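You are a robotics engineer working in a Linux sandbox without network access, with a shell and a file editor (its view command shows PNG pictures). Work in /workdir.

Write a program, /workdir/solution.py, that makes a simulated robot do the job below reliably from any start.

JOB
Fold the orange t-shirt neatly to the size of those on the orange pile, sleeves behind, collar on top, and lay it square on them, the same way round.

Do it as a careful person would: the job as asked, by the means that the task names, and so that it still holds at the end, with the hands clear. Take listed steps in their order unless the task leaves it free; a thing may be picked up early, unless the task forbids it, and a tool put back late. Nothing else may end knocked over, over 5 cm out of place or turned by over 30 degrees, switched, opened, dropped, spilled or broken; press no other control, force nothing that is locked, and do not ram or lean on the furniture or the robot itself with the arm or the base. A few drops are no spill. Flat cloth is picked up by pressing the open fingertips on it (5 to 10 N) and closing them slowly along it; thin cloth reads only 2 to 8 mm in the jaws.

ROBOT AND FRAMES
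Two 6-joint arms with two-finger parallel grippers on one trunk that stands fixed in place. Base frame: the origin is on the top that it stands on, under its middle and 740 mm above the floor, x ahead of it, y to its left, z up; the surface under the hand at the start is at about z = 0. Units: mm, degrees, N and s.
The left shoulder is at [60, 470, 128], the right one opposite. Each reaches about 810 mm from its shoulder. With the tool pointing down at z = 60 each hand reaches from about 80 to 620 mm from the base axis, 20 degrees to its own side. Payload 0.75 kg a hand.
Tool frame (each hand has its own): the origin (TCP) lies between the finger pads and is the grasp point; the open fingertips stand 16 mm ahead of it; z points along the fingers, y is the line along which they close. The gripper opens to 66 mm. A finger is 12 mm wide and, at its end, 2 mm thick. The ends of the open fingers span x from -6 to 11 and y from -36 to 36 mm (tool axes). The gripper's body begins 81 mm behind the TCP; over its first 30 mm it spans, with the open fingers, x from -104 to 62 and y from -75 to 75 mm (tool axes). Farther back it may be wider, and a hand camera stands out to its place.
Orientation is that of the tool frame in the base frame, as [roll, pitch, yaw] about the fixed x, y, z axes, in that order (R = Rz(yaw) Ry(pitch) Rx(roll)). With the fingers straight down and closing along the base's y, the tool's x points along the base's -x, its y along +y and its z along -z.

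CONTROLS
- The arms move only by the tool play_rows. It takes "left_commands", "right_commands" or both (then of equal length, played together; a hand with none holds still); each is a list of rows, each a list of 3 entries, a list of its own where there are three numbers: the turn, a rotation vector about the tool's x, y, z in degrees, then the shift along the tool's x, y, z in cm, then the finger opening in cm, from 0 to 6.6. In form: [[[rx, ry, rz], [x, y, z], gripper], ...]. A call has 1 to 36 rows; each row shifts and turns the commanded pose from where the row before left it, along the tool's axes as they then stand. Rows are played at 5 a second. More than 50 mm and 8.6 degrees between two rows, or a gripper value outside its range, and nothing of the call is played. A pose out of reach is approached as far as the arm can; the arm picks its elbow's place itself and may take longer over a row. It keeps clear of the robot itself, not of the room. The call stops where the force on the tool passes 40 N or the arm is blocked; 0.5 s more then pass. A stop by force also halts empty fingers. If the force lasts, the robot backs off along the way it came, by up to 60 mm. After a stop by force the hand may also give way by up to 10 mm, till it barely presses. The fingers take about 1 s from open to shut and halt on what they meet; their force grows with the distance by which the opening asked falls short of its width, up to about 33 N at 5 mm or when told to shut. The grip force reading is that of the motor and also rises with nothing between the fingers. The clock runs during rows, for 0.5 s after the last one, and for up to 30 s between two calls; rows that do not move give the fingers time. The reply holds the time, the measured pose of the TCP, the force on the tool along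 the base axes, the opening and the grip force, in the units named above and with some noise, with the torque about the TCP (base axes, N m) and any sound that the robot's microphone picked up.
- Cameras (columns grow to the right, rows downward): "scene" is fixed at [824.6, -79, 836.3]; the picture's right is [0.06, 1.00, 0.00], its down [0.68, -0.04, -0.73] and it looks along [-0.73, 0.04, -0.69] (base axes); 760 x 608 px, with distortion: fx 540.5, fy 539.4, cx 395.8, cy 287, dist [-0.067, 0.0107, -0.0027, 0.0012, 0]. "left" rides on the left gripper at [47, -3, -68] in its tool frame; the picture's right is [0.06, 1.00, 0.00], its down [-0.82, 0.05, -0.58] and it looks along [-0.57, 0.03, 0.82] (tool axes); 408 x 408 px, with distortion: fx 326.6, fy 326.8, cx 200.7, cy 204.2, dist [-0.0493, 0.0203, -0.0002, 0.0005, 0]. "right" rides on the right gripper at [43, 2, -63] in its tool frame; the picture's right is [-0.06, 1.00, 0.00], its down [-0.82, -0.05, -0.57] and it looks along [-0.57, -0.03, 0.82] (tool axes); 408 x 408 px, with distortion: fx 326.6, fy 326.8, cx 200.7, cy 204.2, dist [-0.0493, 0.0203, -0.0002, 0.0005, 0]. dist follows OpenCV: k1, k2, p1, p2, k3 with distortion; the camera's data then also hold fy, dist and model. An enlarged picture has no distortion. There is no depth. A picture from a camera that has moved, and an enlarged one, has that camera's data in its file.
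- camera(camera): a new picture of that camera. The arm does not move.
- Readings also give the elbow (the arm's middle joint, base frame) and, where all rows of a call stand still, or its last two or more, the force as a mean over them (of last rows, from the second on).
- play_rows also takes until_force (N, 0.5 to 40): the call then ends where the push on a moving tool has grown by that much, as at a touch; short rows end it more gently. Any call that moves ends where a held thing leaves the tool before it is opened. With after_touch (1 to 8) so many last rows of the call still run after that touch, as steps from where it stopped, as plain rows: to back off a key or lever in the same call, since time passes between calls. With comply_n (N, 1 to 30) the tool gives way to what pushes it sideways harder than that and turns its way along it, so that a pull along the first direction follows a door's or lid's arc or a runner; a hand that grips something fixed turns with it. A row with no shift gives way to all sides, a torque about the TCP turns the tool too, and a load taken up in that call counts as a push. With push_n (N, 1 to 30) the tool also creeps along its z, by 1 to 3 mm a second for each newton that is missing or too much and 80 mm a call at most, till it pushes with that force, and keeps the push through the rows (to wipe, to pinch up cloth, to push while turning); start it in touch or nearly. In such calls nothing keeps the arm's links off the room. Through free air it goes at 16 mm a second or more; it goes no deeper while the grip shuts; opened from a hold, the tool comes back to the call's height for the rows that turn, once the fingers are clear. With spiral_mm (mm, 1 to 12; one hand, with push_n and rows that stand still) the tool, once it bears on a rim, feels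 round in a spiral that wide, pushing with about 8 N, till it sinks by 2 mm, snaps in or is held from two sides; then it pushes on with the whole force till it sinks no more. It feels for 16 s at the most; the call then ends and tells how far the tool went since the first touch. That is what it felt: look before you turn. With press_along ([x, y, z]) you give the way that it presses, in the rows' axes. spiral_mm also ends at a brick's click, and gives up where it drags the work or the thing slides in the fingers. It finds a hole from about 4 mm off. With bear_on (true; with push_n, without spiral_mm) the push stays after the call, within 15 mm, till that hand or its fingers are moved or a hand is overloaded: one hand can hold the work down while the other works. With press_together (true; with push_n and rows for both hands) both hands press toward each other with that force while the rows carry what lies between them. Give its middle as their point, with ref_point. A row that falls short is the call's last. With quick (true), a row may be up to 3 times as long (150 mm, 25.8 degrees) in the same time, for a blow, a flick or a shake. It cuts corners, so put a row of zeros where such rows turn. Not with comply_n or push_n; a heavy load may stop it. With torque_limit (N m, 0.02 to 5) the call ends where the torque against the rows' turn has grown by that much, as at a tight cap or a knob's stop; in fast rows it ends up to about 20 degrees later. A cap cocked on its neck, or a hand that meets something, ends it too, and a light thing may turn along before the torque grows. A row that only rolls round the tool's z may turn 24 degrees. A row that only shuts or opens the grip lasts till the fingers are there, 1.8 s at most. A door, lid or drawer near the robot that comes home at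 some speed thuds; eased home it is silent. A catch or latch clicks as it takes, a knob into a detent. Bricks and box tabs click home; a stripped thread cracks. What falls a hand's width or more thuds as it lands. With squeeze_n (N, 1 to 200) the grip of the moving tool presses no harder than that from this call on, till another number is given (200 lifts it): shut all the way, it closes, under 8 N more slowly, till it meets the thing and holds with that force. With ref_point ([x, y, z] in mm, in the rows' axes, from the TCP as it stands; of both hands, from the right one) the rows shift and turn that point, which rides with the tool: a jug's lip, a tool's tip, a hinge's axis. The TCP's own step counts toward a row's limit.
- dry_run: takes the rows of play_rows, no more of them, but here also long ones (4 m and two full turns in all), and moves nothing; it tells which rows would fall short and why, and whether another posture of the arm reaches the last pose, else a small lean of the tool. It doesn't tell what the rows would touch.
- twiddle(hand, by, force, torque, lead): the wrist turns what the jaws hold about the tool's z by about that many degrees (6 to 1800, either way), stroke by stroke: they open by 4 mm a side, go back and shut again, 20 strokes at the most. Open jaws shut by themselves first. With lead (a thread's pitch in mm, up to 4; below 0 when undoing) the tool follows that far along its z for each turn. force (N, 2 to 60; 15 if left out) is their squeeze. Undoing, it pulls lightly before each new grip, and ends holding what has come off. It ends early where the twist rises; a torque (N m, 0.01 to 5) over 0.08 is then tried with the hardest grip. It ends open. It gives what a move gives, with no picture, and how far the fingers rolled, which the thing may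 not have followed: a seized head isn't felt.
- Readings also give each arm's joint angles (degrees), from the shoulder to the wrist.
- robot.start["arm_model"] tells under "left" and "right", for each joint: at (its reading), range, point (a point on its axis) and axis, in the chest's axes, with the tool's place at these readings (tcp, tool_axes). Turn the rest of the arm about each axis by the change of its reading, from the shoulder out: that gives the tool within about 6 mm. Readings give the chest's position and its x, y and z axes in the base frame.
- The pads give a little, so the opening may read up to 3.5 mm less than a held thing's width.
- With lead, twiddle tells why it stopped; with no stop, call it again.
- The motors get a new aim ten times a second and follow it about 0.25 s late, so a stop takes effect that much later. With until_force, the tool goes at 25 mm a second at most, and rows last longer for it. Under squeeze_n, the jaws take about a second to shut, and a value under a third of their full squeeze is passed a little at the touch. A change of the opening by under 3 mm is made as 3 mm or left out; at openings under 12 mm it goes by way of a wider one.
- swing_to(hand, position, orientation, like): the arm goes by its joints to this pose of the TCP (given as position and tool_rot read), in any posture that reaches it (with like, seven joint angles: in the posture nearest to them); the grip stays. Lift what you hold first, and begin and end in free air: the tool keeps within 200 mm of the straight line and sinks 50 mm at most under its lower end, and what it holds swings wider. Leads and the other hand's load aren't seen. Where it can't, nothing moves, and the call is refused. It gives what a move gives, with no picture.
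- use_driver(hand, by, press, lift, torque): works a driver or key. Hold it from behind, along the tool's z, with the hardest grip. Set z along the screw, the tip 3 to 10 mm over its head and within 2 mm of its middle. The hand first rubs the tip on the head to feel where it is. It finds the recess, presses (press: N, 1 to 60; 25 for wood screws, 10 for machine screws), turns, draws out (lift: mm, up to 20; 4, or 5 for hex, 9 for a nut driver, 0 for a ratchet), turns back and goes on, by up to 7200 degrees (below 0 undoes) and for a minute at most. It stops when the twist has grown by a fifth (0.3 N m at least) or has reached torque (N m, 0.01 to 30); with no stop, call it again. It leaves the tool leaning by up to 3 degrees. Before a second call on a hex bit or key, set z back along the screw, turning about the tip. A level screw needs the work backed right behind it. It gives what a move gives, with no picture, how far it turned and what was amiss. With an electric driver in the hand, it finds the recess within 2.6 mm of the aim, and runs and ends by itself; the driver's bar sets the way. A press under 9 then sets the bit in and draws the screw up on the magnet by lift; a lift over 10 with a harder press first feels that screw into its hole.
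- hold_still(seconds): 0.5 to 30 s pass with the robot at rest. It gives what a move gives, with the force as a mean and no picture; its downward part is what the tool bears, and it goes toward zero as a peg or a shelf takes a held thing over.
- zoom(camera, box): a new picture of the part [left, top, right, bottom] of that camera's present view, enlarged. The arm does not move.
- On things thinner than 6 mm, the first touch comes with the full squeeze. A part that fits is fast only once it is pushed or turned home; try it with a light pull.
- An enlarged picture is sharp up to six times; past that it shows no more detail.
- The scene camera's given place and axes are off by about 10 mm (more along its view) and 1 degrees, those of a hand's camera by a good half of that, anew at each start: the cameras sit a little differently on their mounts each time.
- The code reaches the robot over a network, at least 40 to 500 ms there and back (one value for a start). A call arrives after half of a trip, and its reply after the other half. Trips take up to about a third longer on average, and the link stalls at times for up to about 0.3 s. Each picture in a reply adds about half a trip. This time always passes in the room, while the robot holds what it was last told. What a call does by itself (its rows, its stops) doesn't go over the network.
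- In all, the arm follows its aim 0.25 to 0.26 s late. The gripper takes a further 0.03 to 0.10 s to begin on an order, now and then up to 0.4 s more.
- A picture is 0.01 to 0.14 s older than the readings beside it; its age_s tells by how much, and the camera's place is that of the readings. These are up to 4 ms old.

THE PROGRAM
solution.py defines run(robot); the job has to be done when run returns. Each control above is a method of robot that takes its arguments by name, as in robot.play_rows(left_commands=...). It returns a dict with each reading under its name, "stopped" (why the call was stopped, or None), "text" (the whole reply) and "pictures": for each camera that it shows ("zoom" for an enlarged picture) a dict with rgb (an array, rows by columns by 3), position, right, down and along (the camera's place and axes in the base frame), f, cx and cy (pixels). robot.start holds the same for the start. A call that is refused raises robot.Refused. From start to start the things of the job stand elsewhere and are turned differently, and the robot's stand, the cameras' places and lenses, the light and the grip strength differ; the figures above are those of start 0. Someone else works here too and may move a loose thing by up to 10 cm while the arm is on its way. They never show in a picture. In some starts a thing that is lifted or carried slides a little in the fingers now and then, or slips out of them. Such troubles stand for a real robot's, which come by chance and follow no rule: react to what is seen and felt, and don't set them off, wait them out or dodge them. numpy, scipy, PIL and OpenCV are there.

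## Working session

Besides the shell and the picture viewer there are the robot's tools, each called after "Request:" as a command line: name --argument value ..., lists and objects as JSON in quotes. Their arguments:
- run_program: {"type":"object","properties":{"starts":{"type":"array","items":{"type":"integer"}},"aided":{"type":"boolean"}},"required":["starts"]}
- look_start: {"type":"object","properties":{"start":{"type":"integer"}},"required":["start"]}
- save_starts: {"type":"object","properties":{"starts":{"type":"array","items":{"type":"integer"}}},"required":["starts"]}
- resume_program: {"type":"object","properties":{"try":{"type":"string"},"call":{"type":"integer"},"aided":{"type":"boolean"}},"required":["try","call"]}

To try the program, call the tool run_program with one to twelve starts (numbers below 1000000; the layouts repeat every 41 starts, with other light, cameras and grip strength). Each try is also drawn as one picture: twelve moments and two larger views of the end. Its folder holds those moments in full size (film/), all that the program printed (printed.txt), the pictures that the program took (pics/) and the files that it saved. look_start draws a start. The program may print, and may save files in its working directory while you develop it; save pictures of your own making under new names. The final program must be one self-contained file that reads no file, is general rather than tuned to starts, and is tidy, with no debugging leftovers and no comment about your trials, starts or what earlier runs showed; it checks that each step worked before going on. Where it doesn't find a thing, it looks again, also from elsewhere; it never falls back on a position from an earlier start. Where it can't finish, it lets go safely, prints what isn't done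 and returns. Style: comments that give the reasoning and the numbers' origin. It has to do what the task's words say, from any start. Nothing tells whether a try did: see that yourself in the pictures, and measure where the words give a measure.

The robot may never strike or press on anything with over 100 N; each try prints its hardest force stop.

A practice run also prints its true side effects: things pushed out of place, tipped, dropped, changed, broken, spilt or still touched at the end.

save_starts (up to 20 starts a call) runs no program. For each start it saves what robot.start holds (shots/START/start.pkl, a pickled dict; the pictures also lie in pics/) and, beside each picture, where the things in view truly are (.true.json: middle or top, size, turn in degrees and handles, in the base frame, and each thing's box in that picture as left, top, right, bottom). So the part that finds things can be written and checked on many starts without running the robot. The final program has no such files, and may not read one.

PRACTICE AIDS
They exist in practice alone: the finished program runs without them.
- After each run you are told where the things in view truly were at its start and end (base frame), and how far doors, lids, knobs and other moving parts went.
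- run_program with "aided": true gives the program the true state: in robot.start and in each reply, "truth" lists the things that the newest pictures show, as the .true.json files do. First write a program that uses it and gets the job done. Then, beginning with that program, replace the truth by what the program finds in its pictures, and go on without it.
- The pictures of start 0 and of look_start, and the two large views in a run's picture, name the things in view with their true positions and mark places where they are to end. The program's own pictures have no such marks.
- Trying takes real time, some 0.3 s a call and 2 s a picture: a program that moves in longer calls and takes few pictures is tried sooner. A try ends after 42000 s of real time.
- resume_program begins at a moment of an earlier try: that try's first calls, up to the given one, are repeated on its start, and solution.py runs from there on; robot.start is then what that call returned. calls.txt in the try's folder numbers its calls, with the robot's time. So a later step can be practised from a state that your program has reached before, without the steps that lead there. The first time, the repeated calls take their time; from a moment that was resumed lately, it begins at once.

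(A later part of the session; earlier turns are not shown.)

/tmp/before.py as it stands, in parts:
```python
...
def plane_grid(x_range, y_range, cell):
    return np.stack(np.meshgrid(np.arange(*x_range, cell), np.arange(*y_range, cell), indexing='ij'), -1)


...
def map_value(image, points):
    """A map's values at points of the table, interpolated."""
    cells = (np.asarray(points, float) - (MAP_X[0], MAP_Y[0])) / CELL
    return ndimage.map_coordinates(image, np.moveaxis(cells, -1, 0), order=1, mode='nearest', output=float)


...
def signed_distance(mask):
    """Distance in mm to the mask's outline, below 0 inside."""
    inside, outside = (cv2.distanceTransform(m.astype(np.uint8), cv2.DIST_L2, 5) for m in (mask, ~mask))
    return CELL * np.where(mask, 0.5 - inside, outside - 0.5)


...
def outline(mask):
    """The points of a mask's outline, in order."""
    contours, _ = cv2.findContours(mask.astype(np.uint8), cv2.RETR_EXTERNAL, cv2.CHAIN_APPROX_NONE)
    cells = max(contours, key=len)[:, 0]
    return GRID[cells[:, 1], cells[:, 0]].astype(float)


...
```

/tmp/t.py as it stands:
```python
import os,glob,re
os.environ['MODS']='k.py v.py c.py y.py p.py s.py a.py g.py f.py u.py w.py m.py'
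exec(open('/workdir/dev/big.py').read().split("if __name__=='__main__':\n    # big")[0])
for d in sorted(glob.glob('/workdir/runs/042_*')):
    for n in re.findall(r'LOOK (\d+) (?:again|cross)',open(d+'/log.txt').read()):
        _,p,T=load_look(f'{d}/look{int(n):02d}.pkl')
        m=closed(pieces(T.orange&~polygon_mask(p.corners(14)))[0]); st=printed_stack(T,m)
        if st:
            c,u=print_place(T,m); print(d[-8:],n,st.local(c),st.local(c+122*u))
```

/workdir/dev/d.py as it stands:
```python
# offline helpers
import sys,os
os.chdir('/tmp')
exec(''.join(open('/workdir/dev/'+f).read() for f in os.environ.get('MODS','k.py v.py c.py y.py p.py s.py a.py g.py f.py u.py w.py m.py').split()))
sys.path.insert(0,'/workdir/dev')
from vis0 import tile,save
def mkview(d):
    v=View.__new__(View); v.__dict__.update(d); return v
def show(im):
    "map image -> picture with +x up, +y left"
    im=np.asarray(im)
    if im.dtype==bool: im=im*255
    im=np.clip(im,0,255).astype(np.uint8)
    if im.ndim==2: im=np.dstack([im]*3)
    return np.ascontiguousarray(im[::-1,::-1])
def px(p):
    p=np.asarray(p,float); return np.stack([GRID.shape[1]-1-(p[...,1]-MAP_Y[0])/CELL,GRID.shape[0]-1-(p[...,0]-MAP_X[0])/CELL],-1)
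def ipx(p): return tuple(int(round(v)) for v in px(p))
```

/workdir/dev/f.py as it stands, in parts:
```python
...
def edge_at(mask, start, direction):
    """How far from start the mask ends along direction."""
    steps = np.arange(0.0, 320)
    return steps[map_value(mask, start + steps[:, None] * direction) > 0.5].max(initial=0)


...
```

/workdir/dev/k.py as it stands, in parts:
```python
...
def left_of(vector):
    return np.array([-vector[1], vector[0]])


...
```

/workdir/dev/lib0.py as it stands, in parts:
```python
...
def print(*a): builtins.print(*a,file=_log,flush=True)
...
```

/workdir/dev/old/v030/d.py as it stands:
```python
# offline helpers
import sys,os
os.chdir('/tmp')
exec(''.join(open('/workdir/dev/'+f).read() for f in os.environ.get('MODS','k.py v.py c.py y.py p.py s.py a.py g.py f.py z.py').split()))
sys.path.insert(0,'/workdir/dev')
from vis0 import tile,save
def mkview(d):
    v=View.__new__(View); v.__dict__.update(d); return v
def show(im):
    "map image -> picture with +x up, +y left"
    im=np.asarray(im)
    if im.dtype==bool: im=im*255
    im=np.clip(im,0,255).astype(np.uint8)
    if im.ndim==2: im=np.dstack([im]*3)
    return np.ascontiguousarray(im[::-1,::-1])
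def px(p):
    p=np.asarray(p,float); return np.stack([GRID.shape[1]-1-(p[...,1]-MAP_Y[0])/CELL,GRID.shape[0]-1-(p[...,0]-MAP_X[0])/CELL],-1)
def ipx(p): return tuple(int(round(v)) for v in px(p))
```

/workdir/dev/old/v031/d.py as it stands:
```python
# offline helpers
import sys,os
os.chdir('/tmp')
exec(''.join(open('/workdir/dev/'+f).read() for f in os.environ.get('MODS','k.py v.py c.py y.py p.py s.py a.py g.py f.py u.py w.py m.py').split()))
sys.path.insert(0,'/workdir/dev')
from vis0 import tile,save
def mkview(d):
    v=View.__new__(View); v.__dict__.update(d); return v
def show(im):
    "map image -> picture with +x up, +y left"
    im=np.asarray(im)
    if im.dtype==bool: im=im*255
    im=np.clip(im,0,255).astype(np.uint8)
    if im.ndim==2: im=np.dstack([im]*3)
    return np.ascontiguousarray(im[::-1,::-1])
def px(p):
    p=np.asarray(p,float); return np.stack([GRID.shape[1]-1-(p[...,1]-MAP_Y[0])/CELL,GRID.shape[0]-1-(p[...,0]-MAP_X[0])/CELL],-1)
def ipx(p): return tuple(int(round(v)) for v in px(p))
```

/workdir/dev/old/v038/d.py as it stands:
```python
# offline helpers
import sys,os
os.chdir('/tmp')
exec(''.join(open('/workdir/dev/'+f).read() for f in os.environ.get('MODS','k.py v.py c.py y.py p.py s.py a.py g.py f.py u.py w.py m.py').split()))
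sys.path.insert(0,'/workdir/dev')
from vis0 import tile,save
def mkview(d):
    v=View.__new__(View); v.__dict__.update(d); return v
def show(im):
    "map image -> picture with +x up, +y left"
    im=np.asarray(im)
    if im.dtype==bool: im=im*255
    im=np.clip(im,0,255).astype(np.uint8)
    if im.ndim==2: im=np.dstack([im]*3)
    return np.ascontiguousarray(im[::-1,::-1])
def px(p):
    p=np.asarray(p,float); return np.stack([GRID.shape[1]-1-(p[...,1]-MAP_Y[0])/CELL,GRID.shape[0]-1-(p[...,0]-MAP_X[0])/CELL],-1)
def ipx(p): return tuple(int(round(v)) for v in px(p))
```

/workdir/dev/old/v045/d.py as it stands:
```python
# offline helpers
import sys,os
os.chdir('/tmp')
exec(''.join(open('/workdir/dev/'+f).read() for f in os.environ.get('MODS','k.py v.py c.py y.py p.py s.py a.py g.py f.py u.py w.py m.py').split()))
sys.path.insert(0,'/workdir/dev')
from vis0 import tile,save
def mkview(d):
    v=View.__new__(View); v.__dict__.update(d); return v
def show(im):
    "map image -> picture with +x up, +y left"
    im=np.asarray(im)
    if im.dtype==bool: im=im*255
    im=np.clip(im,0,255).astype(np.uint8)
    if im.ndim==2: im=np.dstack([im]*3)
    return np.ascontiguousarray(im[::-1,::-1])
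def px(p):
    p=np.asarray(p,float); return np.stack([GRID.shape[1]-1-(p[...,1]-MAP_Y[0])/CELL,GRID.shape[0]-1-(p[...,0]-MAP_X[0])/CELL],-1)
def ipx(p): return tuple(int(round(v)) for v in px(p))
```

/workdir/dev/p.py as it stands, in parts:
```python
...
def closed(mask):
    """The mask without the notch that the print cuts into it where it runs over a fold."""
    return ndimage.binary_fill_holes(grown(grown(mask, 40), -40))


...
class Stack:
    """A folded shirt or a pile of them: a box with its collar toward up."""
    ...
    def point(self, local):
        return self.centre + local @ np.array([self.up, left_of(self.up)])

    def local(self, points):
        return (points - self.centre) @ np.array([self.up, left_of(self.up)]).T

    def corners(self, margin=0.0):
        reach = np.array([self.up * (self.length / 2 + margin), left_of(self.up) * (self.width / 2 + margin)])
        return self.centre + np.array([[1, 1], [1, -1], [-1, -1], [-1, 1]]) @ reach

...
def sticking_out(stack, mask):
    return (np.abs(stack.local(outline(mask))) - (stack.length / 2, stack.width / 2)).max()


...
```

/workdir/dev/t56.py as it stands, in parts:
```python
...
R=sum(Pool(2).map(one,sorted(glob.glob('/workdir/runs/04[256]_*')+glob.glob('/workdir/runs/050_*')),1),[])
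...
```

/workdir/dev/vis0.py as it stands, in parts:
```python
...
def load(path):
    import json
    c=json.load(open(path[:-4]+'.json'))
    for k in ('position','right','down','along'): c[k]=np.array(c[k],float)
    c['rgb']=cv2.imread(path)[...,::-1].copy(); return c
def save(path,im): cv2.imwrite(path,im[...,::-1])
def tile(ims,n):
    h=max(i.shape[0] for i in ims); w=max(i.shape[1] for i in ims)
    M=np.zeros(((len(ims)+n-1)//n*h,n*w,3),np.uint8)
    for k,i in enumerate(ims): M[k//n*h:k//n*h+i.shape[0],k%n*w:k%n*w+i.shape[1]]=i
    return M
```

View /tmp/a.png

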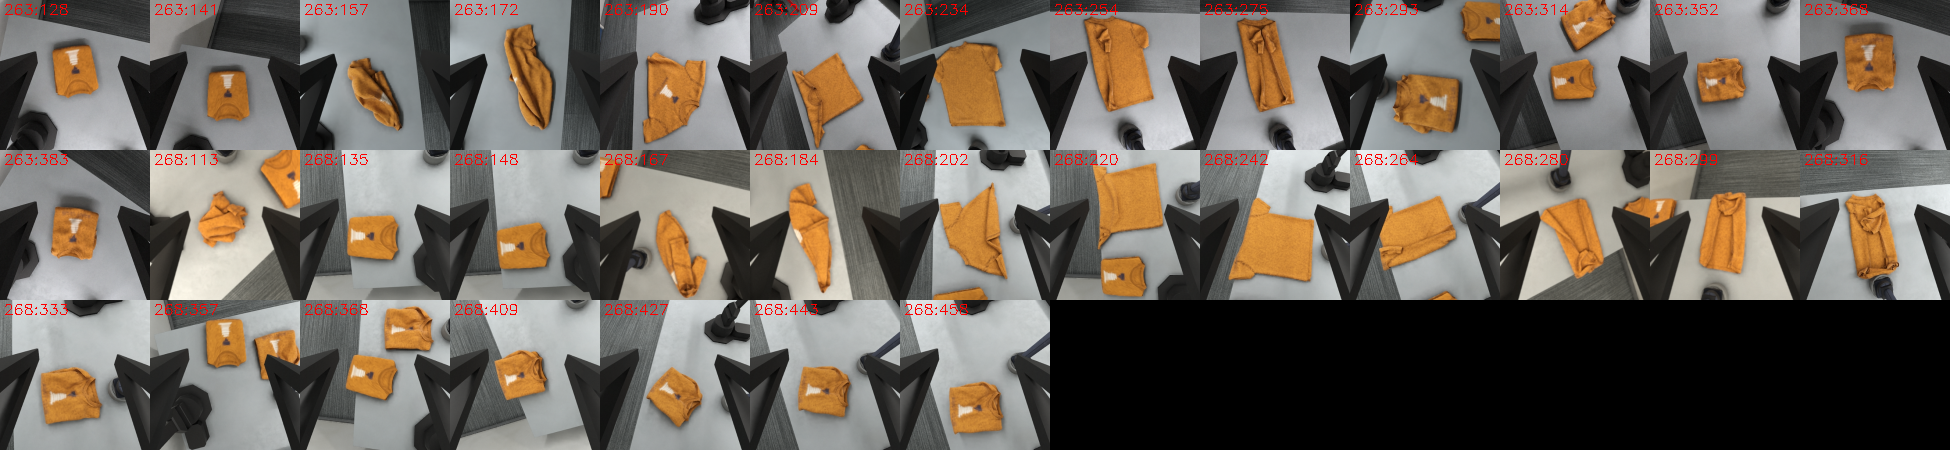

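```bash
cd /workdir/dev; for t in t55 t56 t57 t58; do echo "## $t"; cat $t.py; done; ls ../runs | sed 's/_start.*//' | uniq -c | tail -14; ls ../runs/046_start234 | head -5; ls ../runs/045_start80 | head; cat v.py
```

```text
## t55
# folded shirts on the table in stripped runs, picture by picture (cameras uncorrected)
exec(open('/workdir/dev/d.py').read()); import glob,json
from multiprocessing import Pool
def one(d):
    out=[]
    for f in sorted(glob.glob(d+'/pics/*t.json'),key=lambda f:int(f.split('/')[-1].split('_')[0]))[-34:]:
        j=json.load(open(f)); j['rgb']=cv2.imread(f[:-4]+'png')[...,::-1].copy(); v=View(j,'x',{})
        x,y=np.moveaxis((plane_grid((0,408),(0,408),1)-v.middle)/v.focal,-1,0); clear=np.uint8(~behind_fingers(x,y).T); v.unhidden=lambda:clear.copy()
        T=TableMap([v],FOLDED_Z)
        for m in pieces(T.orange):
            if distance(middle_of(m),[200,0])<70 and area(grown(m,3)&~T.known)<10:
                m=closed(m); st=printed_stack(T,m)
                if st and abs(wrap(st.pose[2]-180))<20: out.append('%s %.0fx%.0f st %.0f'%(f.split('/')[-1][:-5],st.width,st.length,sticking_out(st,m)))
    return d[-12:]+' '+' | '.join(out)
print('\n'.join(Pool(2).map(one,sorted(glob.glob('/workdir/runs/046_*')+glob.glob('/workdir/runs/050_*')),1)))
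## t56
# folded shirts on the table: outline measures
exec(open('/workdir/dev/looks.py').read().split("if __name__")[0]); import glob,json
from multiprocessing import Pool
def one(d):
    out=[]
    if os.path.exists(d+'/log.txt'):
        for n in [int(n) for n in re.findall(r'LOOK (\d+) again',open(d+'/log.txt').read())]:
            D,p,T=load_look(d+'/look%02d.pkl'%n,FOLDED_Z); m0=pieces(T.orange&~polygon_mask(p.corners(14)))[0]; out.append((T,m0))
    else:
      for f in sorted(glob.glob(d+'/pics/*t.json'),key=lambda f:int(f.split('/')[-1].split('_')[0]))[-34:]:
        j=json.load(open(f)); j['rgb']=cv2.imread(f[:-4]+'png')[...,::-1].copy(); v=View(j,'x',{})
        x,y=np.moveaxis((plane_grid((0,408),(0,408),1)-v.middle)/v.focal,-1,0); clear=np.uint8(~behind_fingers(x,y).T); v.unhidden=lambda:clear.copy()
        T=TableMap([v],FOLDED_Z)
        for m in pieces(T.orange):
            if distance(middle_of(m),[200,0])<70 and area(grown(m,3)&~T.known)<10:
                st=printed_stack(T,closed(m))
                if st and abs(wrap(st.pose[2]-180))<20: out.append((T,m))
    res=[]
    for T,m in out[:1]:
        st=printed_stack(T,closed(m)); res.append((d.split('runs/')[1].replace('_start',' '),st.__dict__,m,np.uint8(T.colour),print_place(T,closed(m))))
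    return res
R=sum(Pool(2).map(one,sorted(glob.glob('/workdir/runs/04[256]_*')+glob.glob('/workdir/runs/050_*')),1),[])
pickle.dump(R,open('/tmp/folded.pkl','wb'))
## t57
exec(open('/workdir/dev/d.py').read())
ims=[]
for name,d,m0,col,pp in pickle.load(open('/tmp/folded.pkl','rb')):
    st=Stack(**d); m=closed(m0); a,b=st.local(outline(m)).T
    fold=(a<0)&(np.abs(b)<.38*st.width); sk=np.degrees(np.polyfit(b[fold],a[fold],1)[0])
    txt='%s st%.0f sk%.0f pr%.0f'%(name[4:],sticking_out(st,m),sk,wrap(st.pose[2]-heading(pp[1])))
    P=st.point(plane_grid((-130,130),(-118,118),1.1)); im=np.uint8(np.dstack([map_value(col[...,k],P) for k in range(3)])).copy()
    cv2.rectangle(im,(int((118-st.width/2)/1.1),int((130-st.length/2)/1.1)),(int((118+st.width/2)/1.1),int((130+st.length/2)/1.1)),(0,0,255),1)
    cv2.putText(im,txt,(3,12),0,.5,(255,0,0),2); ims.append(im)
save('/tmp/a.png',tile(ims,9))
## t58
exec(open('/workdir/dev/looks.py').read().split("if __name__")[0])
from multiprocessing import Pool
def one(d):
    out=[]; n=None
    for line in open(d+'/log.txt'):
        if line.startswith('LOOK'): n=int(line.split()[1])
        if line.startswith('  folded') and float(re.search(r'flaw ([\d.]+)',line)[1])<1:
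            D,p,T=load_look(d+'/look%02d.pkl'%n,FOLDED_Z); job=Job.__new__(Job); job.home=p; job.pile=p; job.far_edge=D['edge']; job.room=Room(p,D['edge'])
            job.table,job.mask=T,pieces(T.orange&~polygon_mask(p.corners(14)))[0]
            try: job.folded_shirt(1.); ok=''
            except Misfolded: ok=' REJECT'
            out.append((round(float(fold_slant(printed_stack(T,job.mask),job.mask)),1),d.split('start')[1]+ok))
    return out
print(sorted(sum(Pool(2).map(one,sorted(glob.glob('/workdir/runs/04[25]_*')+glob.glob('/workdir/runs/03[89]_*')),1),[])))
      1 037
     12 038
     12 039
      1 041
     12 042
      1 043
      1 044
     12 045
     12 046
      4 047
     12 048
      4 049
     12 050
     12 051
calls.txt
film
film.png
pics
printed.txt
calls.txt
film
film.png
log.txt
look01.pkl
look02.pkl
look03.pkl
look04.pkl
look05.pkl
look06.pkl


# ---------------------------------------------------------------------------
# Pictures and the map of the table
# ---------------------------------------------------------------------------

CELL = 2.0                     # mm a map cell
MAP_X, MAP_Y = (-200.0, 780.0), (-720.0, 720.0)
CLOTH_Z = 3.0                  # height of cloth that lies flat
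# What the left of the open fingers may hide in a hand's picture, in focal lengths from its middle.
FINGER_SHADOW = np.array([[-0.7, -0.19], [-0.35, -0.32], [-0.26, -0.2], [-0.26, 0.0], [-0.44, 0.7], [-0.7, 0.7]])


def plane_grid(x_range, y_range, cell):
    return np.stack(np.meshgrid(np.arange(*x_range, cell), np.arange(*y_range, cell), indexing='ij'), -1)


GRID = plane_grid(MAP_X, MAP_Y, CELL).astype(np.float32)


def lifted(points, z):
    points = np.asarray(points)
    return np.concatenate([points, np.full(points.shape[:-1] + (1,), z, points.dtype)], -1)


def map_value(image, points):
    """A map's values at points of the table, interpolated."""
    cells = (np.asarray(points, float) - (MAP_X[0], MAP_Y[0])) / CELL
    return ndimage.map_coordinates(image, np.moveaxis(cells, -1, 0), order=1, mode='nearest', output=float)


def disc(mm):
    size = 2 * int(round(mm / CELL)) + 1
    return cv2.getStructuringElement(cv2.MORPH_ELLIPSE, (size, size))


def grown(mask, mm):
    change = cv2.dilate if mm > 0 else cv2.erode
    return change(mask.astype(np.uint8), disc(abs(mm))) > 0


def signed_distance(mask):
    """Distance in mm to the mask's outline, below 0 inside."""
    inside, outside = (cv2.distanceTransform(m.astype(np.uint8), cv2.DIST_L2, 5) for m in (mask, ~mask))
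    return CELL * np.where(mask, 0.5 - inside, outside - 0.5)


def polygon_mask(corners):
    cells = (np.asarray(corners) - (MAP_X[0], MAP_Y[0])) / CELL
    mask = np.zeros(GRID.shape[:2], np.uint8)
    return cv2.fillPoly(mask, [np.round(16 * cells[:, ::-1]).astype(np.int32)], 1, shift=4) > 0


def outline(mask):
    """The points of a mask's outline, in order."""
    contours, _ = cv2.findContours(mask.astype(np.uint8), cv2.RETR_EXTERNAL, cv2.CHAIN_APPROX_NONE)
    cells = max(contours, key=len)[:, 0]
    return GRID[cells[:, 1], cells[:, 0]].astype(float)


def area(mask):
    return float(mask.sum()) * CELL**2


def is_orange(rgb):
    """By the ratios of the colours, so that neither light nor shade matters. Overexposed, it turns yellow."""
    red, green, blue = np.moveaxis(cv2.GaussianBlur(rgb, (0, 0), 0.8).astype(np.float32), -1, 0)
    return (red - blue > 0.25 * (red + blue) + 5) & (green > 0.4 * red) & (green < np.where(red > 235, 256, 0.88 * red))


def behind_fingers(x, y):
    """Whether the open fingers may hide the direction (x, y, 1) of a hand's camera."""
    edge = np.interp(y, FINGER_SHADOW[1:5, 1], FINGER_SHADOW[1:5, 0])
    top = np.interp(-np.abs(x), FINGER_SHADOW[:2, 0], FINGER_SHADOW[:2, 1])
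    return (-np.abs(x) < edge) & (y > top)


class View:
    """A picture with its camera's place, which calibration may correct."""

    def __init__(self, picture, camera, readings):
        self.rgb, self.camera, self.readings = picture['rgb'], camera, readings
        self.focal = np.array([picture['f'], picture.get('fy', picture['f'])])
        self.middle = np.array([picture['cx'], picture['cy']])
        self.bend = np.array(picture.get('dist', np.zeros(5)), float)
        self.given_position = np.array(picture['position'], float)
        self.given_axes = np.array([picture['right'], picture['down'], picture['along']], float).T
        self.position, self.axes = self.given_position, self.given_axes
        self.joints = dict(readings)

    def corrected(self, errors):
        """The camera's place for its errors: six joint offsets, a turn and a shift on the mount."""
        slip = Rotation.from_rotvec(errors[6:9], degrees=True).as_matrix()
        if self.camera not in HANDS:
            return self.given_position + self.given_axes @ errors[9:], self.given_axes @ slip
        _, _, tcp, axes = forward(self.camera, self.readings[self.camera] + np.array([np.zeros(6), errors[:6]]))
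        change = axes[1] @ axes[0].T
        position = tcp[1] + change @ (self.given_position + self.given_axes @ errors[9:] - tcp[0])
        return position, change @ self.given_axes @ slip

    def correct(self, errors):
        self.position, self.axes = self.corrected(errors[self.camera])
        self.joints = {hand: self.readings[hand] + errors[hand][:6] for hand in HANDS}
        return self

    def pixels(self, points):
        """Where points of the room show; far off the picture for those that cannot show."""
        local = (points - self.position.astype(points.dtype)) @ self.axes.astype(points.dtype)
        depth = np.maximum(local[..., 2], 1)
        x, y = local[..., 0] / depth, local[..., 1] / depth
        k1, k2, p1, p2 = map(float, self.bend[:4])
        r2 = np.minimum(x * x + y * y, 4)
        scale = 1 + k1 * r2 + k2 * r2 * r2
        bent = np.stack([x * scale + 2 * p1 * x * y + p2 * (r2 + 2 * x * x),
                         y * scale + p1 * (r2 + 2 * y * y) + 2 * p2 * x * y], -1)
        return np.where((r2 < 1.5)[..., None], bent * self.focal + self.middle, -1e4).astype(np.float32)

    def sample(self, image, points):
        at = self.pixels(points)
        return cv2.remap(image, at[..., 0], at[..., 1], cv2.INTER_LINEAR)

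    def unhidden(self):
        """1 for the pixels that the robot does not cover, else 0."""
        rows, columns = self.rgb.shape[:2]
        clear = np.zeros((rows, columns), np.uint8)
        clear[2:-2, 2:-2] = 1
        if self.camera in HANDS:
            x, y = np.moveaxis((plane_grid((0, columns), (0, rows), 1) - self.middle) / self.focal, -1, 0)
            clear[behind_fingers(x, y).T] = 0
        parts = [([0, 0, z], POLE_RADIUS - 6) for z in range(90, 560, 12)]
        parts += [([0, 0, z], POLE_FOOT_RADIUS - 8) for z in (30, 60)] + [([0, 0, 620], POLE_HEAD[1])]
        for hand in HANDS:
            elbow = forward(hand, self.joints[hand])[0]
            parts += [(point, ARM_BALL) for point in between(SHOULDER[hand], elbow)]
            parts += [(SHOULDER[hand] - [0, 0, down], 70) for down in (0, 70)]
            if hand != self.camera:
                parts += zip(balls(hand, self.joints[hand]), BALL_RADII + 8)
                parts.append((fingertip(hand, self.joints[hand]), 42))
        for centre, radius in parts:
            centre = np.array(centre, float)
            depth = (centre - self.position) @ self.axes[:, 2]
            at = self.pixels(centre)
            if depth > radius and at[0] > -1e3:
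                cv2.circle(clear, (int(at[0]), int(at[1])), int(self.focal[0] * radius / depth), 0, -1)
        return clear


class TableMap:
    """The views laid onto a level plane and averaged; steep and near views count most."""

    def __init__(self, views=(), z=CLOTH_Z, pile=None):
        self.z, self.pile, self.views = z, pile, []
        self.weight = np.zeros(GRID.shape[:2], np.float32)
        self.sums = np.zeros(GRID.shape[:2] + (4,), np.float32)
        for view in views:
            self.add(view)

    def add(self, view):
        points = lifted(GRID, self.z)
        clear = view.unhidden()
        if self.pile is not None:
            box = view.pixels(self.pile.box(margin=3))
            if box.min() > -1e3:
                cv2.fillConvexPoly(clear, cv2.convexHull(box.astype(np.int32)), 0)
        reach = distance(points, view.position).astype(np.float32)
        weight = (view.sample(clear.astype(np.float32), points) > 0.99) * (
            (view.position[2] - self.z) / reach)**8 * (400 / reach)**2
        layers = np.dstack([view.rgb, is_orange(view.rgb)]).astype(np.float32)
        self.weight += weight
        self.sums += weight[..., None] * view.sample(layers, points)
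        self.views.append(view)

    @property
    def known(self):
        return self.weight > 0.01

    @property
    def well_seen(self):
        """Seen from less than about 40 degrees off the vertical."""
        return self.weight > 0.06

    @property
    def colour(self):
        return self.sums[..., :3] / np.maximum(self.weight, 1e-9)[..., None]

    @property
    def orange(self):
        return self.known & (self.sums[..., 3] > 0.5 * self.weight)

    def far_edge(self):
        """The x at which the light table top ends, at the dark floor or at a dark back rail;
        where neither shows, it goes on as far as the arms reach."""
        grey = np.where(self.known & ~grown(self.orange, 25), self.colour.mean(-1), np.nan)
        grey = grey[:, np.abs(GRID[0, :, 1]) < 340]
        step = int(16 / CELL)
        ratios = grey[step:] / grey[:-step]
        seen = np.isfinite(ratios).sum(1)
        drops = ((ratios < 0.82).sum(1) > 0.5 * seen) & (seen > 30) & (GRID[step:, 0, 0] > 160)
        return float(GRID[step:, 0, 0][drops][0]) if drops.any() else 700.0
```

```bash
cd /workdir/dev; cat f.py y.py; python - <<'EOF'
import sys,glob,cv2,numpy as np
from vis0 import tile,save
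ims=[]
for s,a,b in ((263,254,300),(268,280,340)):
    fs=sorted(glob.glob(f'/workdir/runs/051_start{s}/pics/*t.png'),key=lambda f:int(f.split('/')[-1].split('_')[0]))
    for f in fs:
        n=int(f.split('/')[-1].split('_')[0])
        if a<=n<=b:
            im=cv2.imread(f)[...,::-1].copy(); cv2.putText(im,str(s)+':'+f.split('/')[-1][:-4],(3,14),0,.5,(255,0,0),1); ims.append(im)
save('/tmp/a.png',tile(ims,5))
EOF
```

```text
# ---------------------------------------------------------------------------
# Folding
# ---------------------------------------------------------------------------

SLEEVE_X = 318.0  # where along the pattern the sleeves are pinched
HEM_BITE = 24.0   # and how far from the hem the sides are; farther in, the corner flops back
# The side folds taper toward the hem. That gives the flaps there enough cloth to stay down,
# and makes up for the width that the cross fold squeezes out of them.
HEM_TAPER = 3.0
SIDE_INSET = 4.0   # the side folds lie this far inside the pile's half width, since the strip bulges at the shoulders
STICKS_OUT = 32.0  # a smaller flap does not stay down when it is turned over
SIDE_LOOP, CROSS_LOOP = 33.0, 14.0  # cloth that the round of a fold and the pinched ridge take up
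SHOULDER_X, SHOULDER_Y = 422.0, 73.0  # the shoulder's edge, where the cross fold usually grips it
# A sleeve that is not pinched with its shoulder swings open. Its flap begins some 25 mm below the
# shoulder's edge at 20 mm from the strip's side, and ever lower farther in.
FROM_SIDE, CROSS_BITE, CROSS_OPENING = 20.0, 46.0, 52.0
SHOULDER_SLOPE = (NECK_SIDE[0] - SHOULDER_SEAM[0]) / (SHOULDER_SEAM[1] - NECK_SIDE[1])
COLLAR_EXTRA = 20.0                 # the collar's tips stand out beyond the shoulders
FOLD_X = 310.0                      # any nearer, and the hands could not lay the collar down beside the pole
# The arcs of the folds: part of the way, height as a part of the flap's length, part of the last tilt.
# A side goes over high, so that it hangs and does not shove the shirt.
SIDE_ARC = ((0, 0.3, 0), (0.2, 0.7, 0), (0.5, 0.87, 0.3), (0.8, 0.62, 0.7), (1.04, 0.2, 1), (1, 0, 1))
# The collar's half is let down hanging straight. If it leaned over, the sleeves would swing open under it.
CROSS_ARC = ((0.25, 0.52, 0), (0.5, 0.95, 0.2), (0.65, 0.7, 0.3), (0.8, 0.42, 0.5),
             (0.93, 0.17, 1), (1.02, 0.08, 1), (1, 0, 1))
# Drawing the strip in: by how much it comes, reckoned for a hanging chain, if its hem's grips go to this x and z.
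DRAW_IN = np.array([[30, 68, 30], [50, 60, 70], [88, 46, 120], [122, 34, 160]], float)
DRAW_BITE, DRAW_OPENING = 34.0, 42.0  # deep enough to hold the side flaps too
DRAW_Y = (61.0, 69.0)  # the fingertips then stand this far to each side of the pole


def fold_place(room):
    """Where both hands reach all of the flat shirt: straight ahead, hem near, the collar on the table."""
    return Lie(np.clip(room.far_edge - NECK_SIDE[0] - 6, 85, 122) + PATTERN_MIDDLE[0], 0.0, 0.0)


def edge_at(mask, start, direction):
    """How far from start the mask ends along direction."""
    steps = np.arange(0.0, 320)
    return steps[map_value(mask, start + steps[:, None] * direction) > 0.5].max(initial=0)


def side_edges(lie, mask, side, stations):
    """How far the shirt reaches to one side of its middle line at these x of the pattern."""
    return np.array([edge_at(mask, lie.unfolded(np.array([x, 0.0])), side * left_of(lie.up)) for x in stations])


def tracked(lie, mask, open_sides, far_edge):
    """The pattern's place from the parts of the outline that no fold has changed."""
    points = outline(mask)
    collar_shows = lie.unfolded(NECK)[0] < far_edge
    numbers = before = np.r_[lie.origin, lie.angle]
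    for tolerance in (12, 5, 3):
        x, y = Lie(*numbers).on_pattern(points).T
        use = (x > 370) & (np.abs(y) < 72) & collar_shows
        for side in open_sides:
            use |= (x > 45) & (x < 225) & (side * y > 0)
        if use.sum() < 30:
            break

        def misfit(n):
            # Where the collar or the sides are missing, the hem is taken to have stayed in what they would tell.
            hem_moved = Lie(*before).on_pattern(Lie(*n).unfolded(np.zeros(2)))
            return np.r_[Lie(*n).outline_distance(points[use]),
                         np.repeat(hem_moved, [20 * (not collar_shows), 20 * (not open_sides)])]
        numbers = least_squares(misfit, numbers, loss='cauchy', f_scale=tolerance, x_scale=(1, 1, 0.3)).x
    return Lie(*numbers)


def along_strip(lie, mask):
    """The Lie moved onto the middle line of the strip that the side folds have left."""
    stations = np.arange(40.0, 400, 20)
    left, right = (side_edges(lie, mask, side, stations) for side in (1, -1))
    whole = left + right > 135
    if whole.sum() < 5:
        return lie
    slope, offset = np.polyfit(stations[whole] - PATTERN_MIDDLE[0], (left - right)[whole] / 2, 1)
    return Lie(*(lie.origin + offset * left_of(lie.up)), lie.angle + np.degrees(np.arctan(slope)))


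def shoulder_edges(lie, mask):
    """The points of the pattern at which the strip ends, on the lines of the cross fold's two grips."""
    edges = []
    for side in (1, -1):
        chest, *shoulder = side_edges(lie, mask, side, [300, 360, 375, 390])
        y = np.clip(np.median(shoulder) - FROM_SIDE, 58, 92)
        x = 200 + edge_at(mask, lie.unfolded(np.array([200.0, side * min(y, SHOULDER_Y)])), lie.up)
        # Where the strip flares toward the shoulder, the sleeve's flap begins lower.
        edges.append([x - SHOULDER_SLOPE * max(y - SHOULDER_Y, 0) - np.clip(max(shoulder) - chest - 10, 0, 12), side * y])
    return np.array(edges)


def fold_way(edge, goal, inward, bite, opening, arc, land, last_tilt):
    """The way that turns the cloth's edge over from edge to goal. The inner finger bites this far
    in from the edge and the outer one stands on the table, so little cloth is gathered.
    The fingers end at the height land, pointing back at the fold, as the cloth runs."""
    start, end = edge + bite * inward, goal - bite * inward
    free = distance(start, end) / 2 + 5
    rows = [[*(start - opening / 2 * inward), 0, 0]]
    rows += [[*(start + part * (end - start)), land + height * free, swing * last_tilt] for part, height, swing in arc]
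    return np.array([[x, y, z, heading(inward) - 90, 0, tilt] for x, y, z, tilt in rows])


def side_way(lie, side, x, reach, goal, last_tilt):
    """The way for the edge at x of the pattern, from reach to goal beside the middle line."""
    edge, landing = lie.unfolded(np.array([[x, side * reach], [x, side * goal]]))
    return fold_way(edge, landing, -side * left_of(lie.up), 25.0, 36.0, SIDE_ARC, 14.0, last_tilt)


def plan_side_fold(lie, side, grips, pile):
    """One or both hands turn a side over. grips: (x, reach, goal) for each, the hem's first."""
    options = []
    for tilt in (-50.0, -25.0, 0.0):
        ways = [side_way(lie, side, *grip, tilt if grip[0] > 150 else -45.0) for grip in grips]
        # The far hand comes across to the hem, which it only reaches with its jaws askew.
        options += [Carry(dict(zip(hands, ways)), 36.0, 22.0, (0, 25, -25, 45, -45), boxes=[(pile,)])
                    for hands in (HANDS, HANDS[::-1])]
        for carry in options[-2:]:
            carry.strain += (50 + tilt) / 500
    return easiest(options)


def cross_fold_x(length):
    """Where on the pattern to fold across, for the collar's half to come out this long."""
    return NECK_SIDE[0] - length - COLLAR_EXTRA - CROSS_LOOP


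def tow_for(lie, length):
    """By how much the strip has to be drawn away from the robot before it is folded across."""
    return max(FOLD_X - lie.unfolded(np.array([cross_fold_x(length), 0.0]))[0], 0) * lie.up


def side_by_side(ways, opening, pace, pile):
    """The Carry for two ways across the strip. The hands are wider than the grips are apart,
    so their fingers lean toward each other. A lean that had to change on the way would twist the cloth."""
    for way, opposite in zip(ways, ways[::-1]):
        way[:, 4] = np.sign(toward(way[0, 3]) @ (opposite - way)[0, :2])
    for give, skews, leans in ((9.0, (0,), (30, 38, 46)), (16.0, (0,), (38, 46, 54)), (30.0, (0, 20, -20), (38, 46))):
        for lean, hands in product(leans, (HANDS, HANDS[::-1])):
            carry = Carry({hand: way * [1, 1, 1, 1, lean, 1] for hand, way in zip(hands, ways)},
                          opening, pace, skews, give=give, boxes=[(pile,)])
            if carry.possible:
                return carry
    return None


def plan_draw_in(lie, mask, by, pile):
    """Both hands draw the strip this far toward the robot by its hem. The pole is in the way,
    so the hem goes up along it, and is let down again with the slack in a wave."""
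    x, z = (np.interp(by, DRAW_IN[:, 0], column) for column in DRAW_IN.T[1:])
    grips = []
    for side in (1, -1):
        y = np.clip(side_edges(lie, mask, side, [20, 35]).min() - FROM_SIDE, 42, DRAW_Y[1])
        inside = lie.unfolded(np.array([100.0, side * y]))
        grips.append(inside - (edge_at(mask, inside, -lie.up) - DRAW_BITE + DRAW_OPENING / 2) * lie.up)
    y = np.clip(distance(*grips) / 2, *DRAW_Y)
    ways = []
    for side, grip in zip((1, -1), grips):
        rows = [[*grip, 0], [*grip, 24], [x, side * y, z], [DRAW_IN[0, 1], side * y, DRAW_IN[0, 2]]]
        ways.append(np.array([[*row, lie.angle + 90, 0, 0] for row in rows]))
    return side_by_side(ways, DRAW_OPENING, 18.0, pile)


def plan_cross_fold(lie, edges, pile):
    """Both hands turn the shoulders, which end at these points of the pattern, over onto the hem."""
    fold, tow = cross_fold_x(pile.length), tow_for(lie, pile.length)
    ways = []
    for x, y in edges:
        edge, goal = lie.unfolded(np.array([[x, y],
                                            [2 * fold + CROSS_LOOP - x, np.clip(y, -SHOULDER_Y - 3, SHOULDER_Y + 3)]]))
        way = fold_way(edge + tow, goal + tow, -lie.up, CROSS_BITE, CROSS_OPENING, CROSS_ARC, 22.0, -40.0)
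        way = np.vstack([way[0], way])
        # The inner finger stands on four layers, so the jaws tilt for the outer one to reach the table.
        way[0] += [*-tow, 0, 0, 0, 5]
        # The pinch itself draws the cloth on by a third of the opening, which the tow need not.
        way[1, :3] += [*(-CROSS_OPENING / 3 * lie.up), 20]
        ways.append(way)
    return side_by_side(ways, CROSS_OPENING, 30.0, pile)


def folded_at(lie, pile):
    """Where the folded shirt will lie."""
    middle = lie.unfolded(np.array([cross_fold_x(pile.length) - pile.length / 2, 0.0])) + tow_for(lie, pile.length)
    return Stack(middle, -lie.up, pile.width, pile.length, FOLDED_TOP)


# ---------------------------------------------------------------------------
# Looking
# ---------------------------------------------------------------------------

class Outlooks:
    """Many postures in which a hand's camera looks down at the table."""

    def __init__(self, hand, arms, picture):
        tcp, axes = arms.read_pose(hand)
        view = View(picture, hand, {})
        mount, mount_axes = (view.position - tcp) @ axes, axes.T @ view.axes
        x, y, z, bearing, slant, roll = np.random.default_rng(0).uniform(
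            (40, -200, 270, 0, 0, 0), (680, 480, 600, 360, 42, 360), (24000, 6)).T
        places = np.c_[x, SIDE[hand] * y, z]
        camera_axes = turn(2, bearing) @ turn(1, 180 - slant) @ turn(2, roll)
        tool = camera_axes @ mount_axes.T
        q = inverse(hand, places - tool @ mount, tool)
        good = np.nonzero((q[:, 2] > 34) & (q[:, 4] > 22) & (np.abs(q[:, 3]) < 85) & (np.abs(q[:, 5]) < 150))[0]
        # No look is worth an elbow that swings out toward a wall.
        elbow_out = SIDE[hand] * (forward(hand, q[good])[0] - SHOULDER[hand])[:, 1]
        good = good[allowed(hand, q[good]) & (fingertip(hand, q[good])[:, 2] > 180) & (elbow_out < 35)]
        self.joints, self.places, self.axes = q[good], places[good], camera_axes[good]

    def quality(self, points):
        """How well each posture shows each point: 0 where hidden, up to 1 from straight above."""
        rays = points - self.places[:, None]
        x, y, depth = np.moveaxis(rays @ self.axes, -1, 0)
        x, y = x / np.maximum(depth, 1), y / np.maximum(depth, 1)
        # The picture spans 0.62 focal lengths to each side; the rest is left for the pose's errors.
        shown = (np.maximum(np.abs(x), np.abs(y)) < 0.56) & ~behind_fingers(1.15 * x, y + 0.04)
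        return shown * (-unit(rays)[..., 2])**2


class Eyes:
    def __init__(self, robot, arms):
        self.robot, self.arms = robot, arms
        self.errors = {camera: np.zeros(12) for camera in CAMERAS}
        self.outlooks = {hand: Outlooks(hand, arms, robot.start['pictures'][hand]) for hand in HANDS}

    def take(self, camera):
        readings = {hand: self.arms.read_joints(hand) for hand in HANDS}
        return View(self.robot.camera(camera=camera)['pictures'][camera], camera, readings).correct(self.errors)

    def take_from(self, hand, q):
        """A picture from this posture, or None if the arm cannot get there."""
        if self.arms.route(hand, q) is None:
            self.arms.go_park(other(hand))
        with suppress(Blocked):
            if self.arms.travel(hand, q):
                # The picture is up to 0.14 s older than the camera's place, so the arm has to be at rest.
                self.arms.play([({hand: q}, None, ROW_MM)])
                return self.take(hand)
        return None

    def ranked_outlooks(self, points):
        """(score, hand, posture), best first; a short way there counts a little."""
        points = points[::1 + len(points) // 120]
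        found = []
        for hand in HANDS:
            outlooks = self.outlooks[hand]
            shown = outlooks.quality(points).mean(1)
            scores = shown * (1 - np.abs(outlooks.joints - self.arms.aim(hand)).max(1) / 1500)
            found += [(scores[i], hand, outlooks.joints[i]) for i in np.argsort(-scores)[:6] if shown[i] > 0]
        return sorted(found, key=lambda entry: -entry[0])

    def view_of(self, points):
        """A new picture that shows as much of these points as one picture can, or None."""
        for _, hand, q in self.ranked_outlooks(points):
            if view := self.take_from(hand, q):
                return view
        return None

    def fill(self, table, wanted, most):
        """Adds views to the map until the cells that wanted(table) asks for are seen well."""
        for _ in range(most):
            missing = grown(wanted(table) & ~table.well_seen, -4)
            if area(missing) < 200:
                break
            view = self.view_of(lifted(GRID[missing], table.z))
            if view is None:
                break
            table.add(view)
            if area(missing & table.well_seen) < 0.1 * area(missing):
                break
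        return table

    def varied_views(self, hand, centres, count, seed):
        """Views of the cloth from postures as unlike each other as can be, which tells the errors apart."""
        outlooks = self.outlooks[hand]
        ring = np.array([70 * toward(angle) for angle in range(0, 360, 45)])
        shown = [(outlooks.quality(lifted(centre + ring, FEATURE_Z)) > 0.45).all(1)
                 & (distance(outlooks.places, lifted(centre, FEATURE_Z)) < 520) for centre in centres]
        candidates = outlooks.joints[np.any(shown, 0)]
        if not len(candidates):
            return []
        scaled = candidates / (candidates.std(0) + 5)
        chosen = [seed % len(candidates)]
        while len(chosen) < count:
            chosen.append(int(np.argmax(distance(scaled[:, None], scaled[chosen]).min(1))))
        views = []
        while chosen:
            nearest = min(chosen, key=lambda i: np.abs(candidates[i] - self.arms.aim(hand)).max())
            chosen.remove(nearest)
            views.append(self.take_from(hand, candidates[nearest]))
        self.arms.go_park(hand)
        return [view for view in views if view]


def other(hand):
    return HANDS[hand == 'left']
```

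View /tmp/a.png

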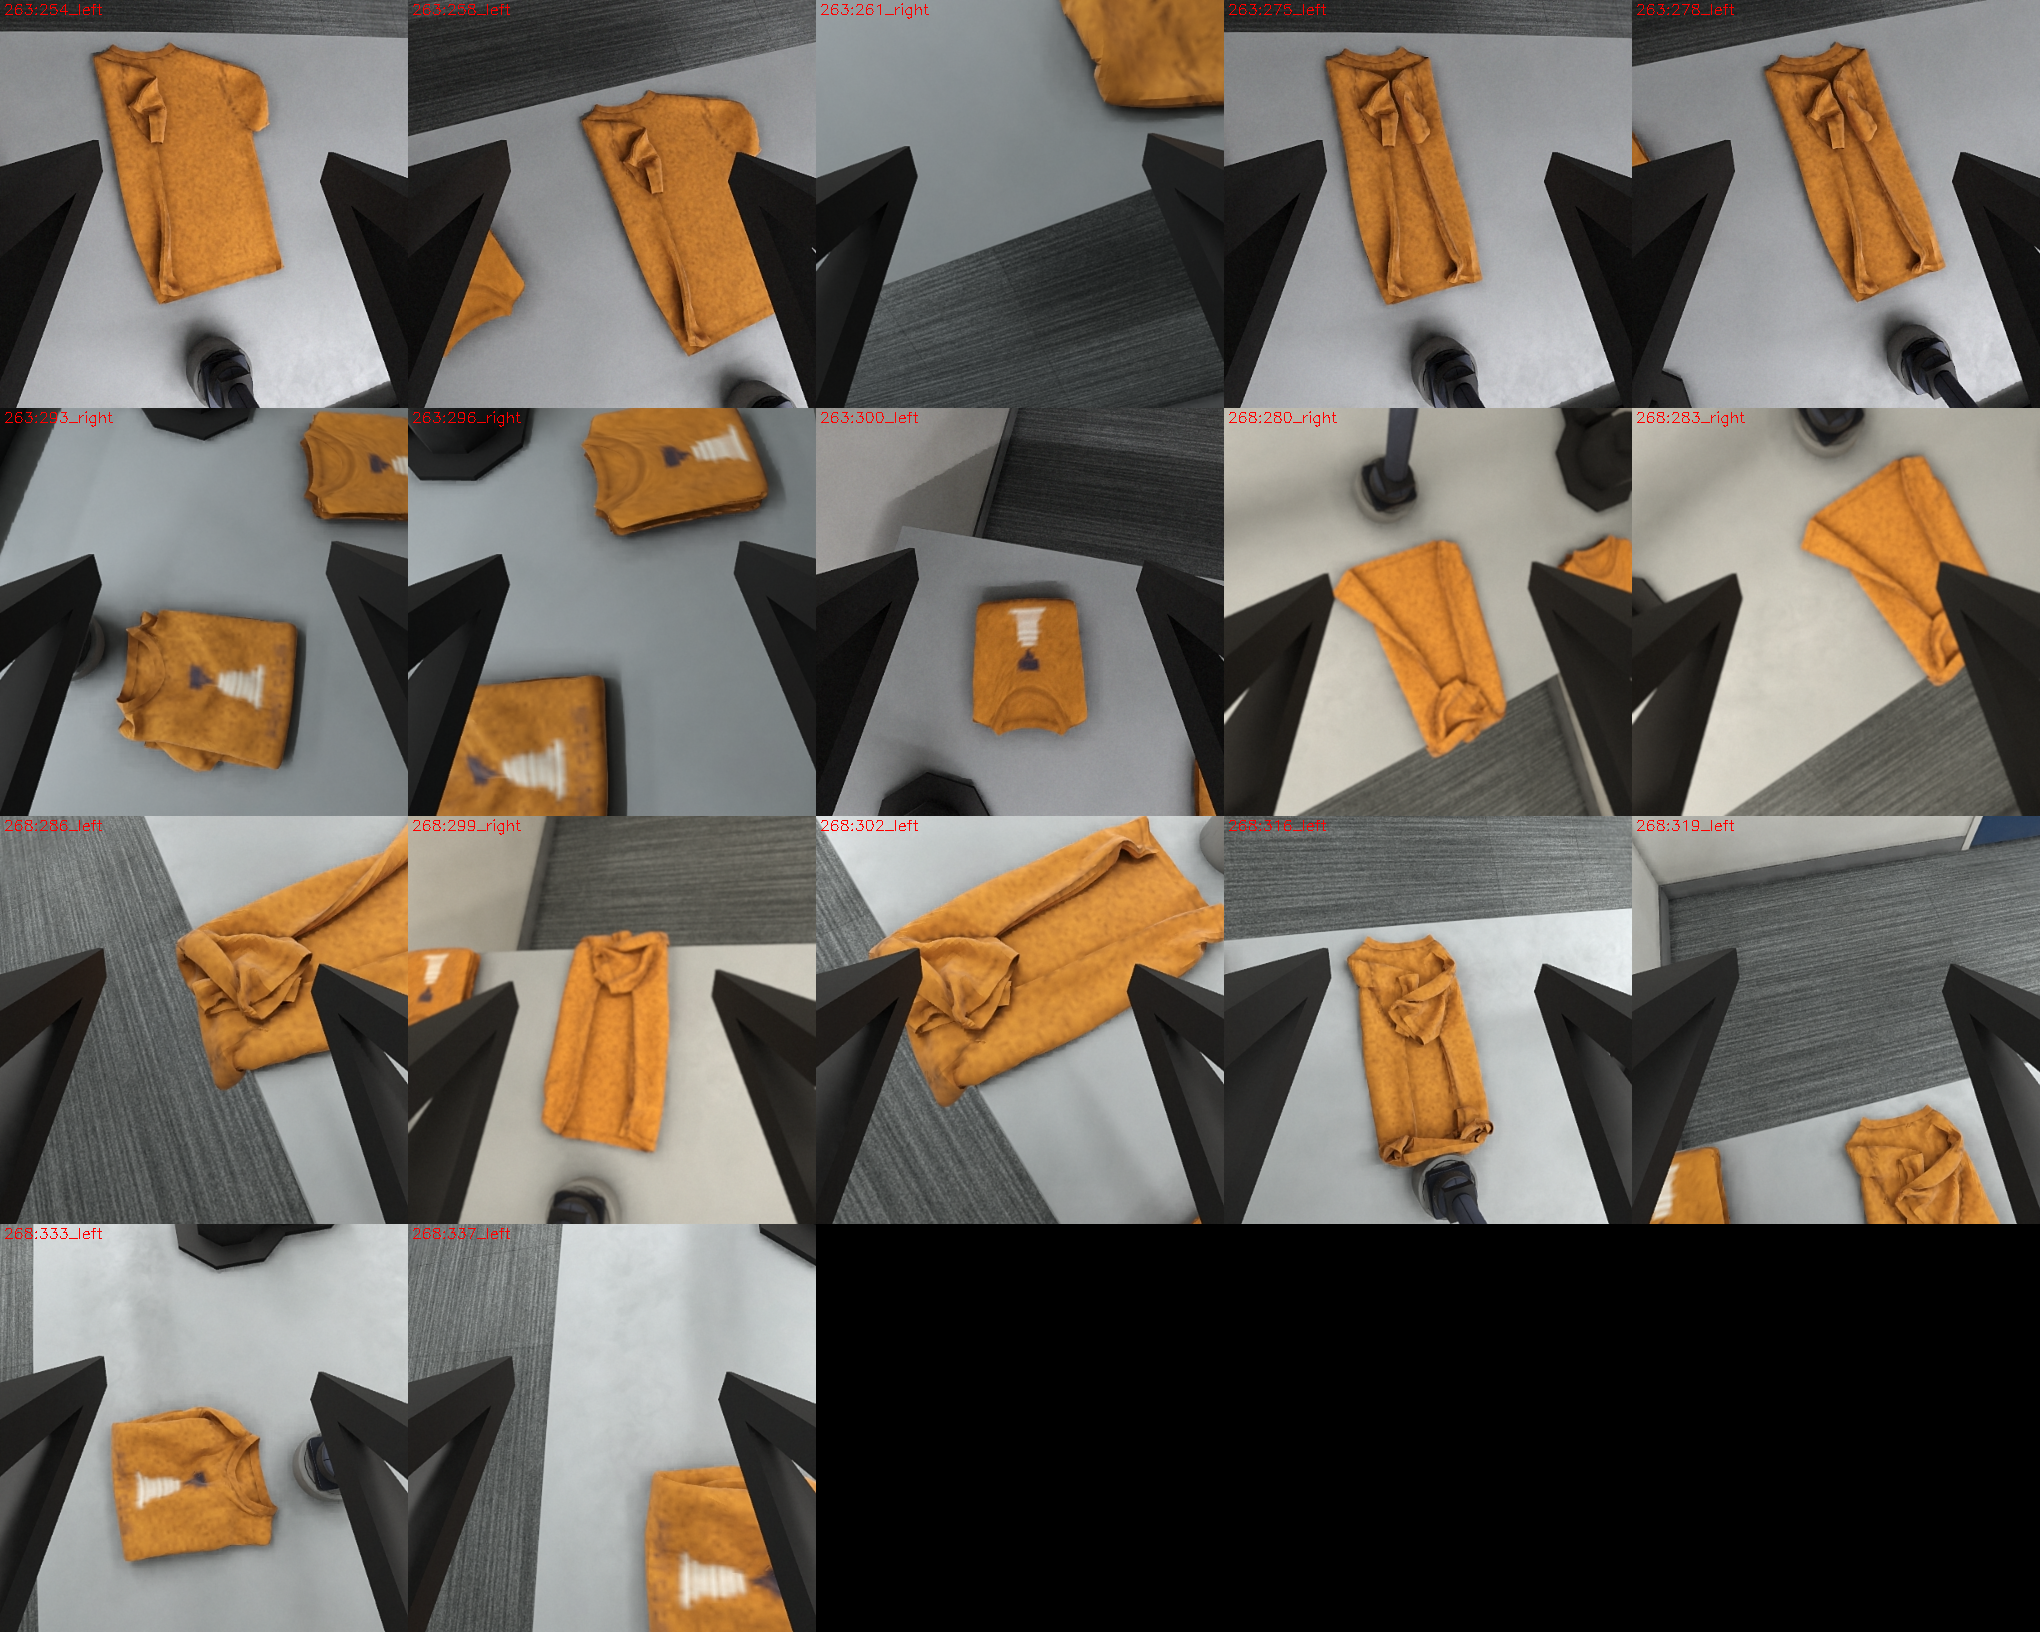

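```bash
cd /workdir/dev; sed -i "s#glob.glob('/workdir/runs/050_\*')#glob.glob('/workdir/runs/05[01]_*')#; s#for T,m in out\[:1\]#for T,m in out[:1]#" t56.py; time python t56.py; cat > t60.py <<'EOF'
exec(open('/workdir/dev/d.py').read())
def bulge(st,m):
    a,b=st.local(outline(m)).T; res=[]
    for side in (1,-1):
        xs=np.arange(-st.length/2+12,st.length/2-36,4)
        e=np.array([edge_at(m,st.point(np.array([x,0.])),side*left_of(st.up)) for x in xs])
        # largest rise above any chord
        best=0
        for i in range(len(xs)):
            for j in range(i+2,len(xs)):
                best=max(best,(e[i:j+1]-np.linspace(e[i],e[j],j-i+1)).max())
        res.append((best,np.ptp(e)))
    return np.max(res,0)
ims=[];R=[]
for name,d,m0,col,pp in pickle.load(open('/tmp/folded.pkl','rb')):
    st=Stack(**d); m=closed(m0)
    gaps=map_value(signed_distance(m),st.corners())
    bu,pt=bulge(st,m)
    R.append((name,sticking_out(st,m),bu,pt,gaps[:2].max(),gaps[2:].max()))
    txt='%s s%.0f b%.0f p%.0f c%.0f %.0f'%(name[4:],*R[-1][1:])
    P=st.point(plane_grid((-130,130),(-118,118),1.2)); im=np.uint8(np.dstack([map_value(col[...,k],P) for k in range(3)])).copy()
    cv2.rectangle(im,(int((118-st.width/2)/1.2),int((130-st.length/2)/1.2)),(int((118+st.width/2)/1.2),int((130+st.length/2)/1.2)),(0,0,255),1)
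    cv2.putText(im,txt,(1,12),0,.45,(255,0,0),2); ims.append(im)
save('/tmp/a.png',tile(ims,10))
for k,n in enumerate(('stick','bulge','ptp','shoulder','foldcorner')): print(n,[(r[0][4:],round(r[k+1])) for r in sorted(R,key=lambda r:-r[k+1])[:16]], np.median([r[k+1] for r in R]))
EOF
python t60.py
```

```text
stick [('263', 13), ('84', 12), ('234', 12), ('80', 11), ('153', 11), ('88', 11), ('247', 10), ('261', 10), ('66', 10), ('254', 9), ('90', 9), ('231', 8), ('258', 8), ('145', 8), ('96', 8), ('249', 7)] 5.250109403984837
bulge [('258', 40), ('96', 39), ('263', 21), ('268', 20), ('90', 17), ('80', 17), ('234', 17), ('145', 15), ('265', 14), ('84', 13), ('261', 13), ('233', 13), ('88', 13), ('240', 11), ('247', 10), ('85', 9)] 6.571428571428569
ptp [('258', 44), ('96', 42), ('268', 26), ('263', 23), ('66', 21), ('145', 21), ('153', 19), ('234', 19), ('90', 18), ('84', 17), ('80', 17), ('261', 17), ('231', 15), ('233', 15), ('265', 15), ('62', 14)] 10.0
shoulder [('268', 39), ('241', 35), ('66', 29), ('153', 29), ('254', 25), ('96', 25), ('236', 25), ('255', 24), ('88', 24), ('232', 23), ('90', 23), ('62', 23), ('58', 23), ('239', 22), ('251', 22), ('145', 22)] 19.45876001360942
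foldcorner [('96', 18), ('258', 18), ('145', 16), ('265', 14), ('90', 13), ('263', 13), ('261', 12), ('268', 12), ('73', 11), ('254', 11), ('259', 11), ('256', 10), ('84', 10), ('231', 10), ('240', 10), ('82', 9)] 7.288451014288187
real	0m54.386s
user	1m30.350s
sys	0m13.481s
```

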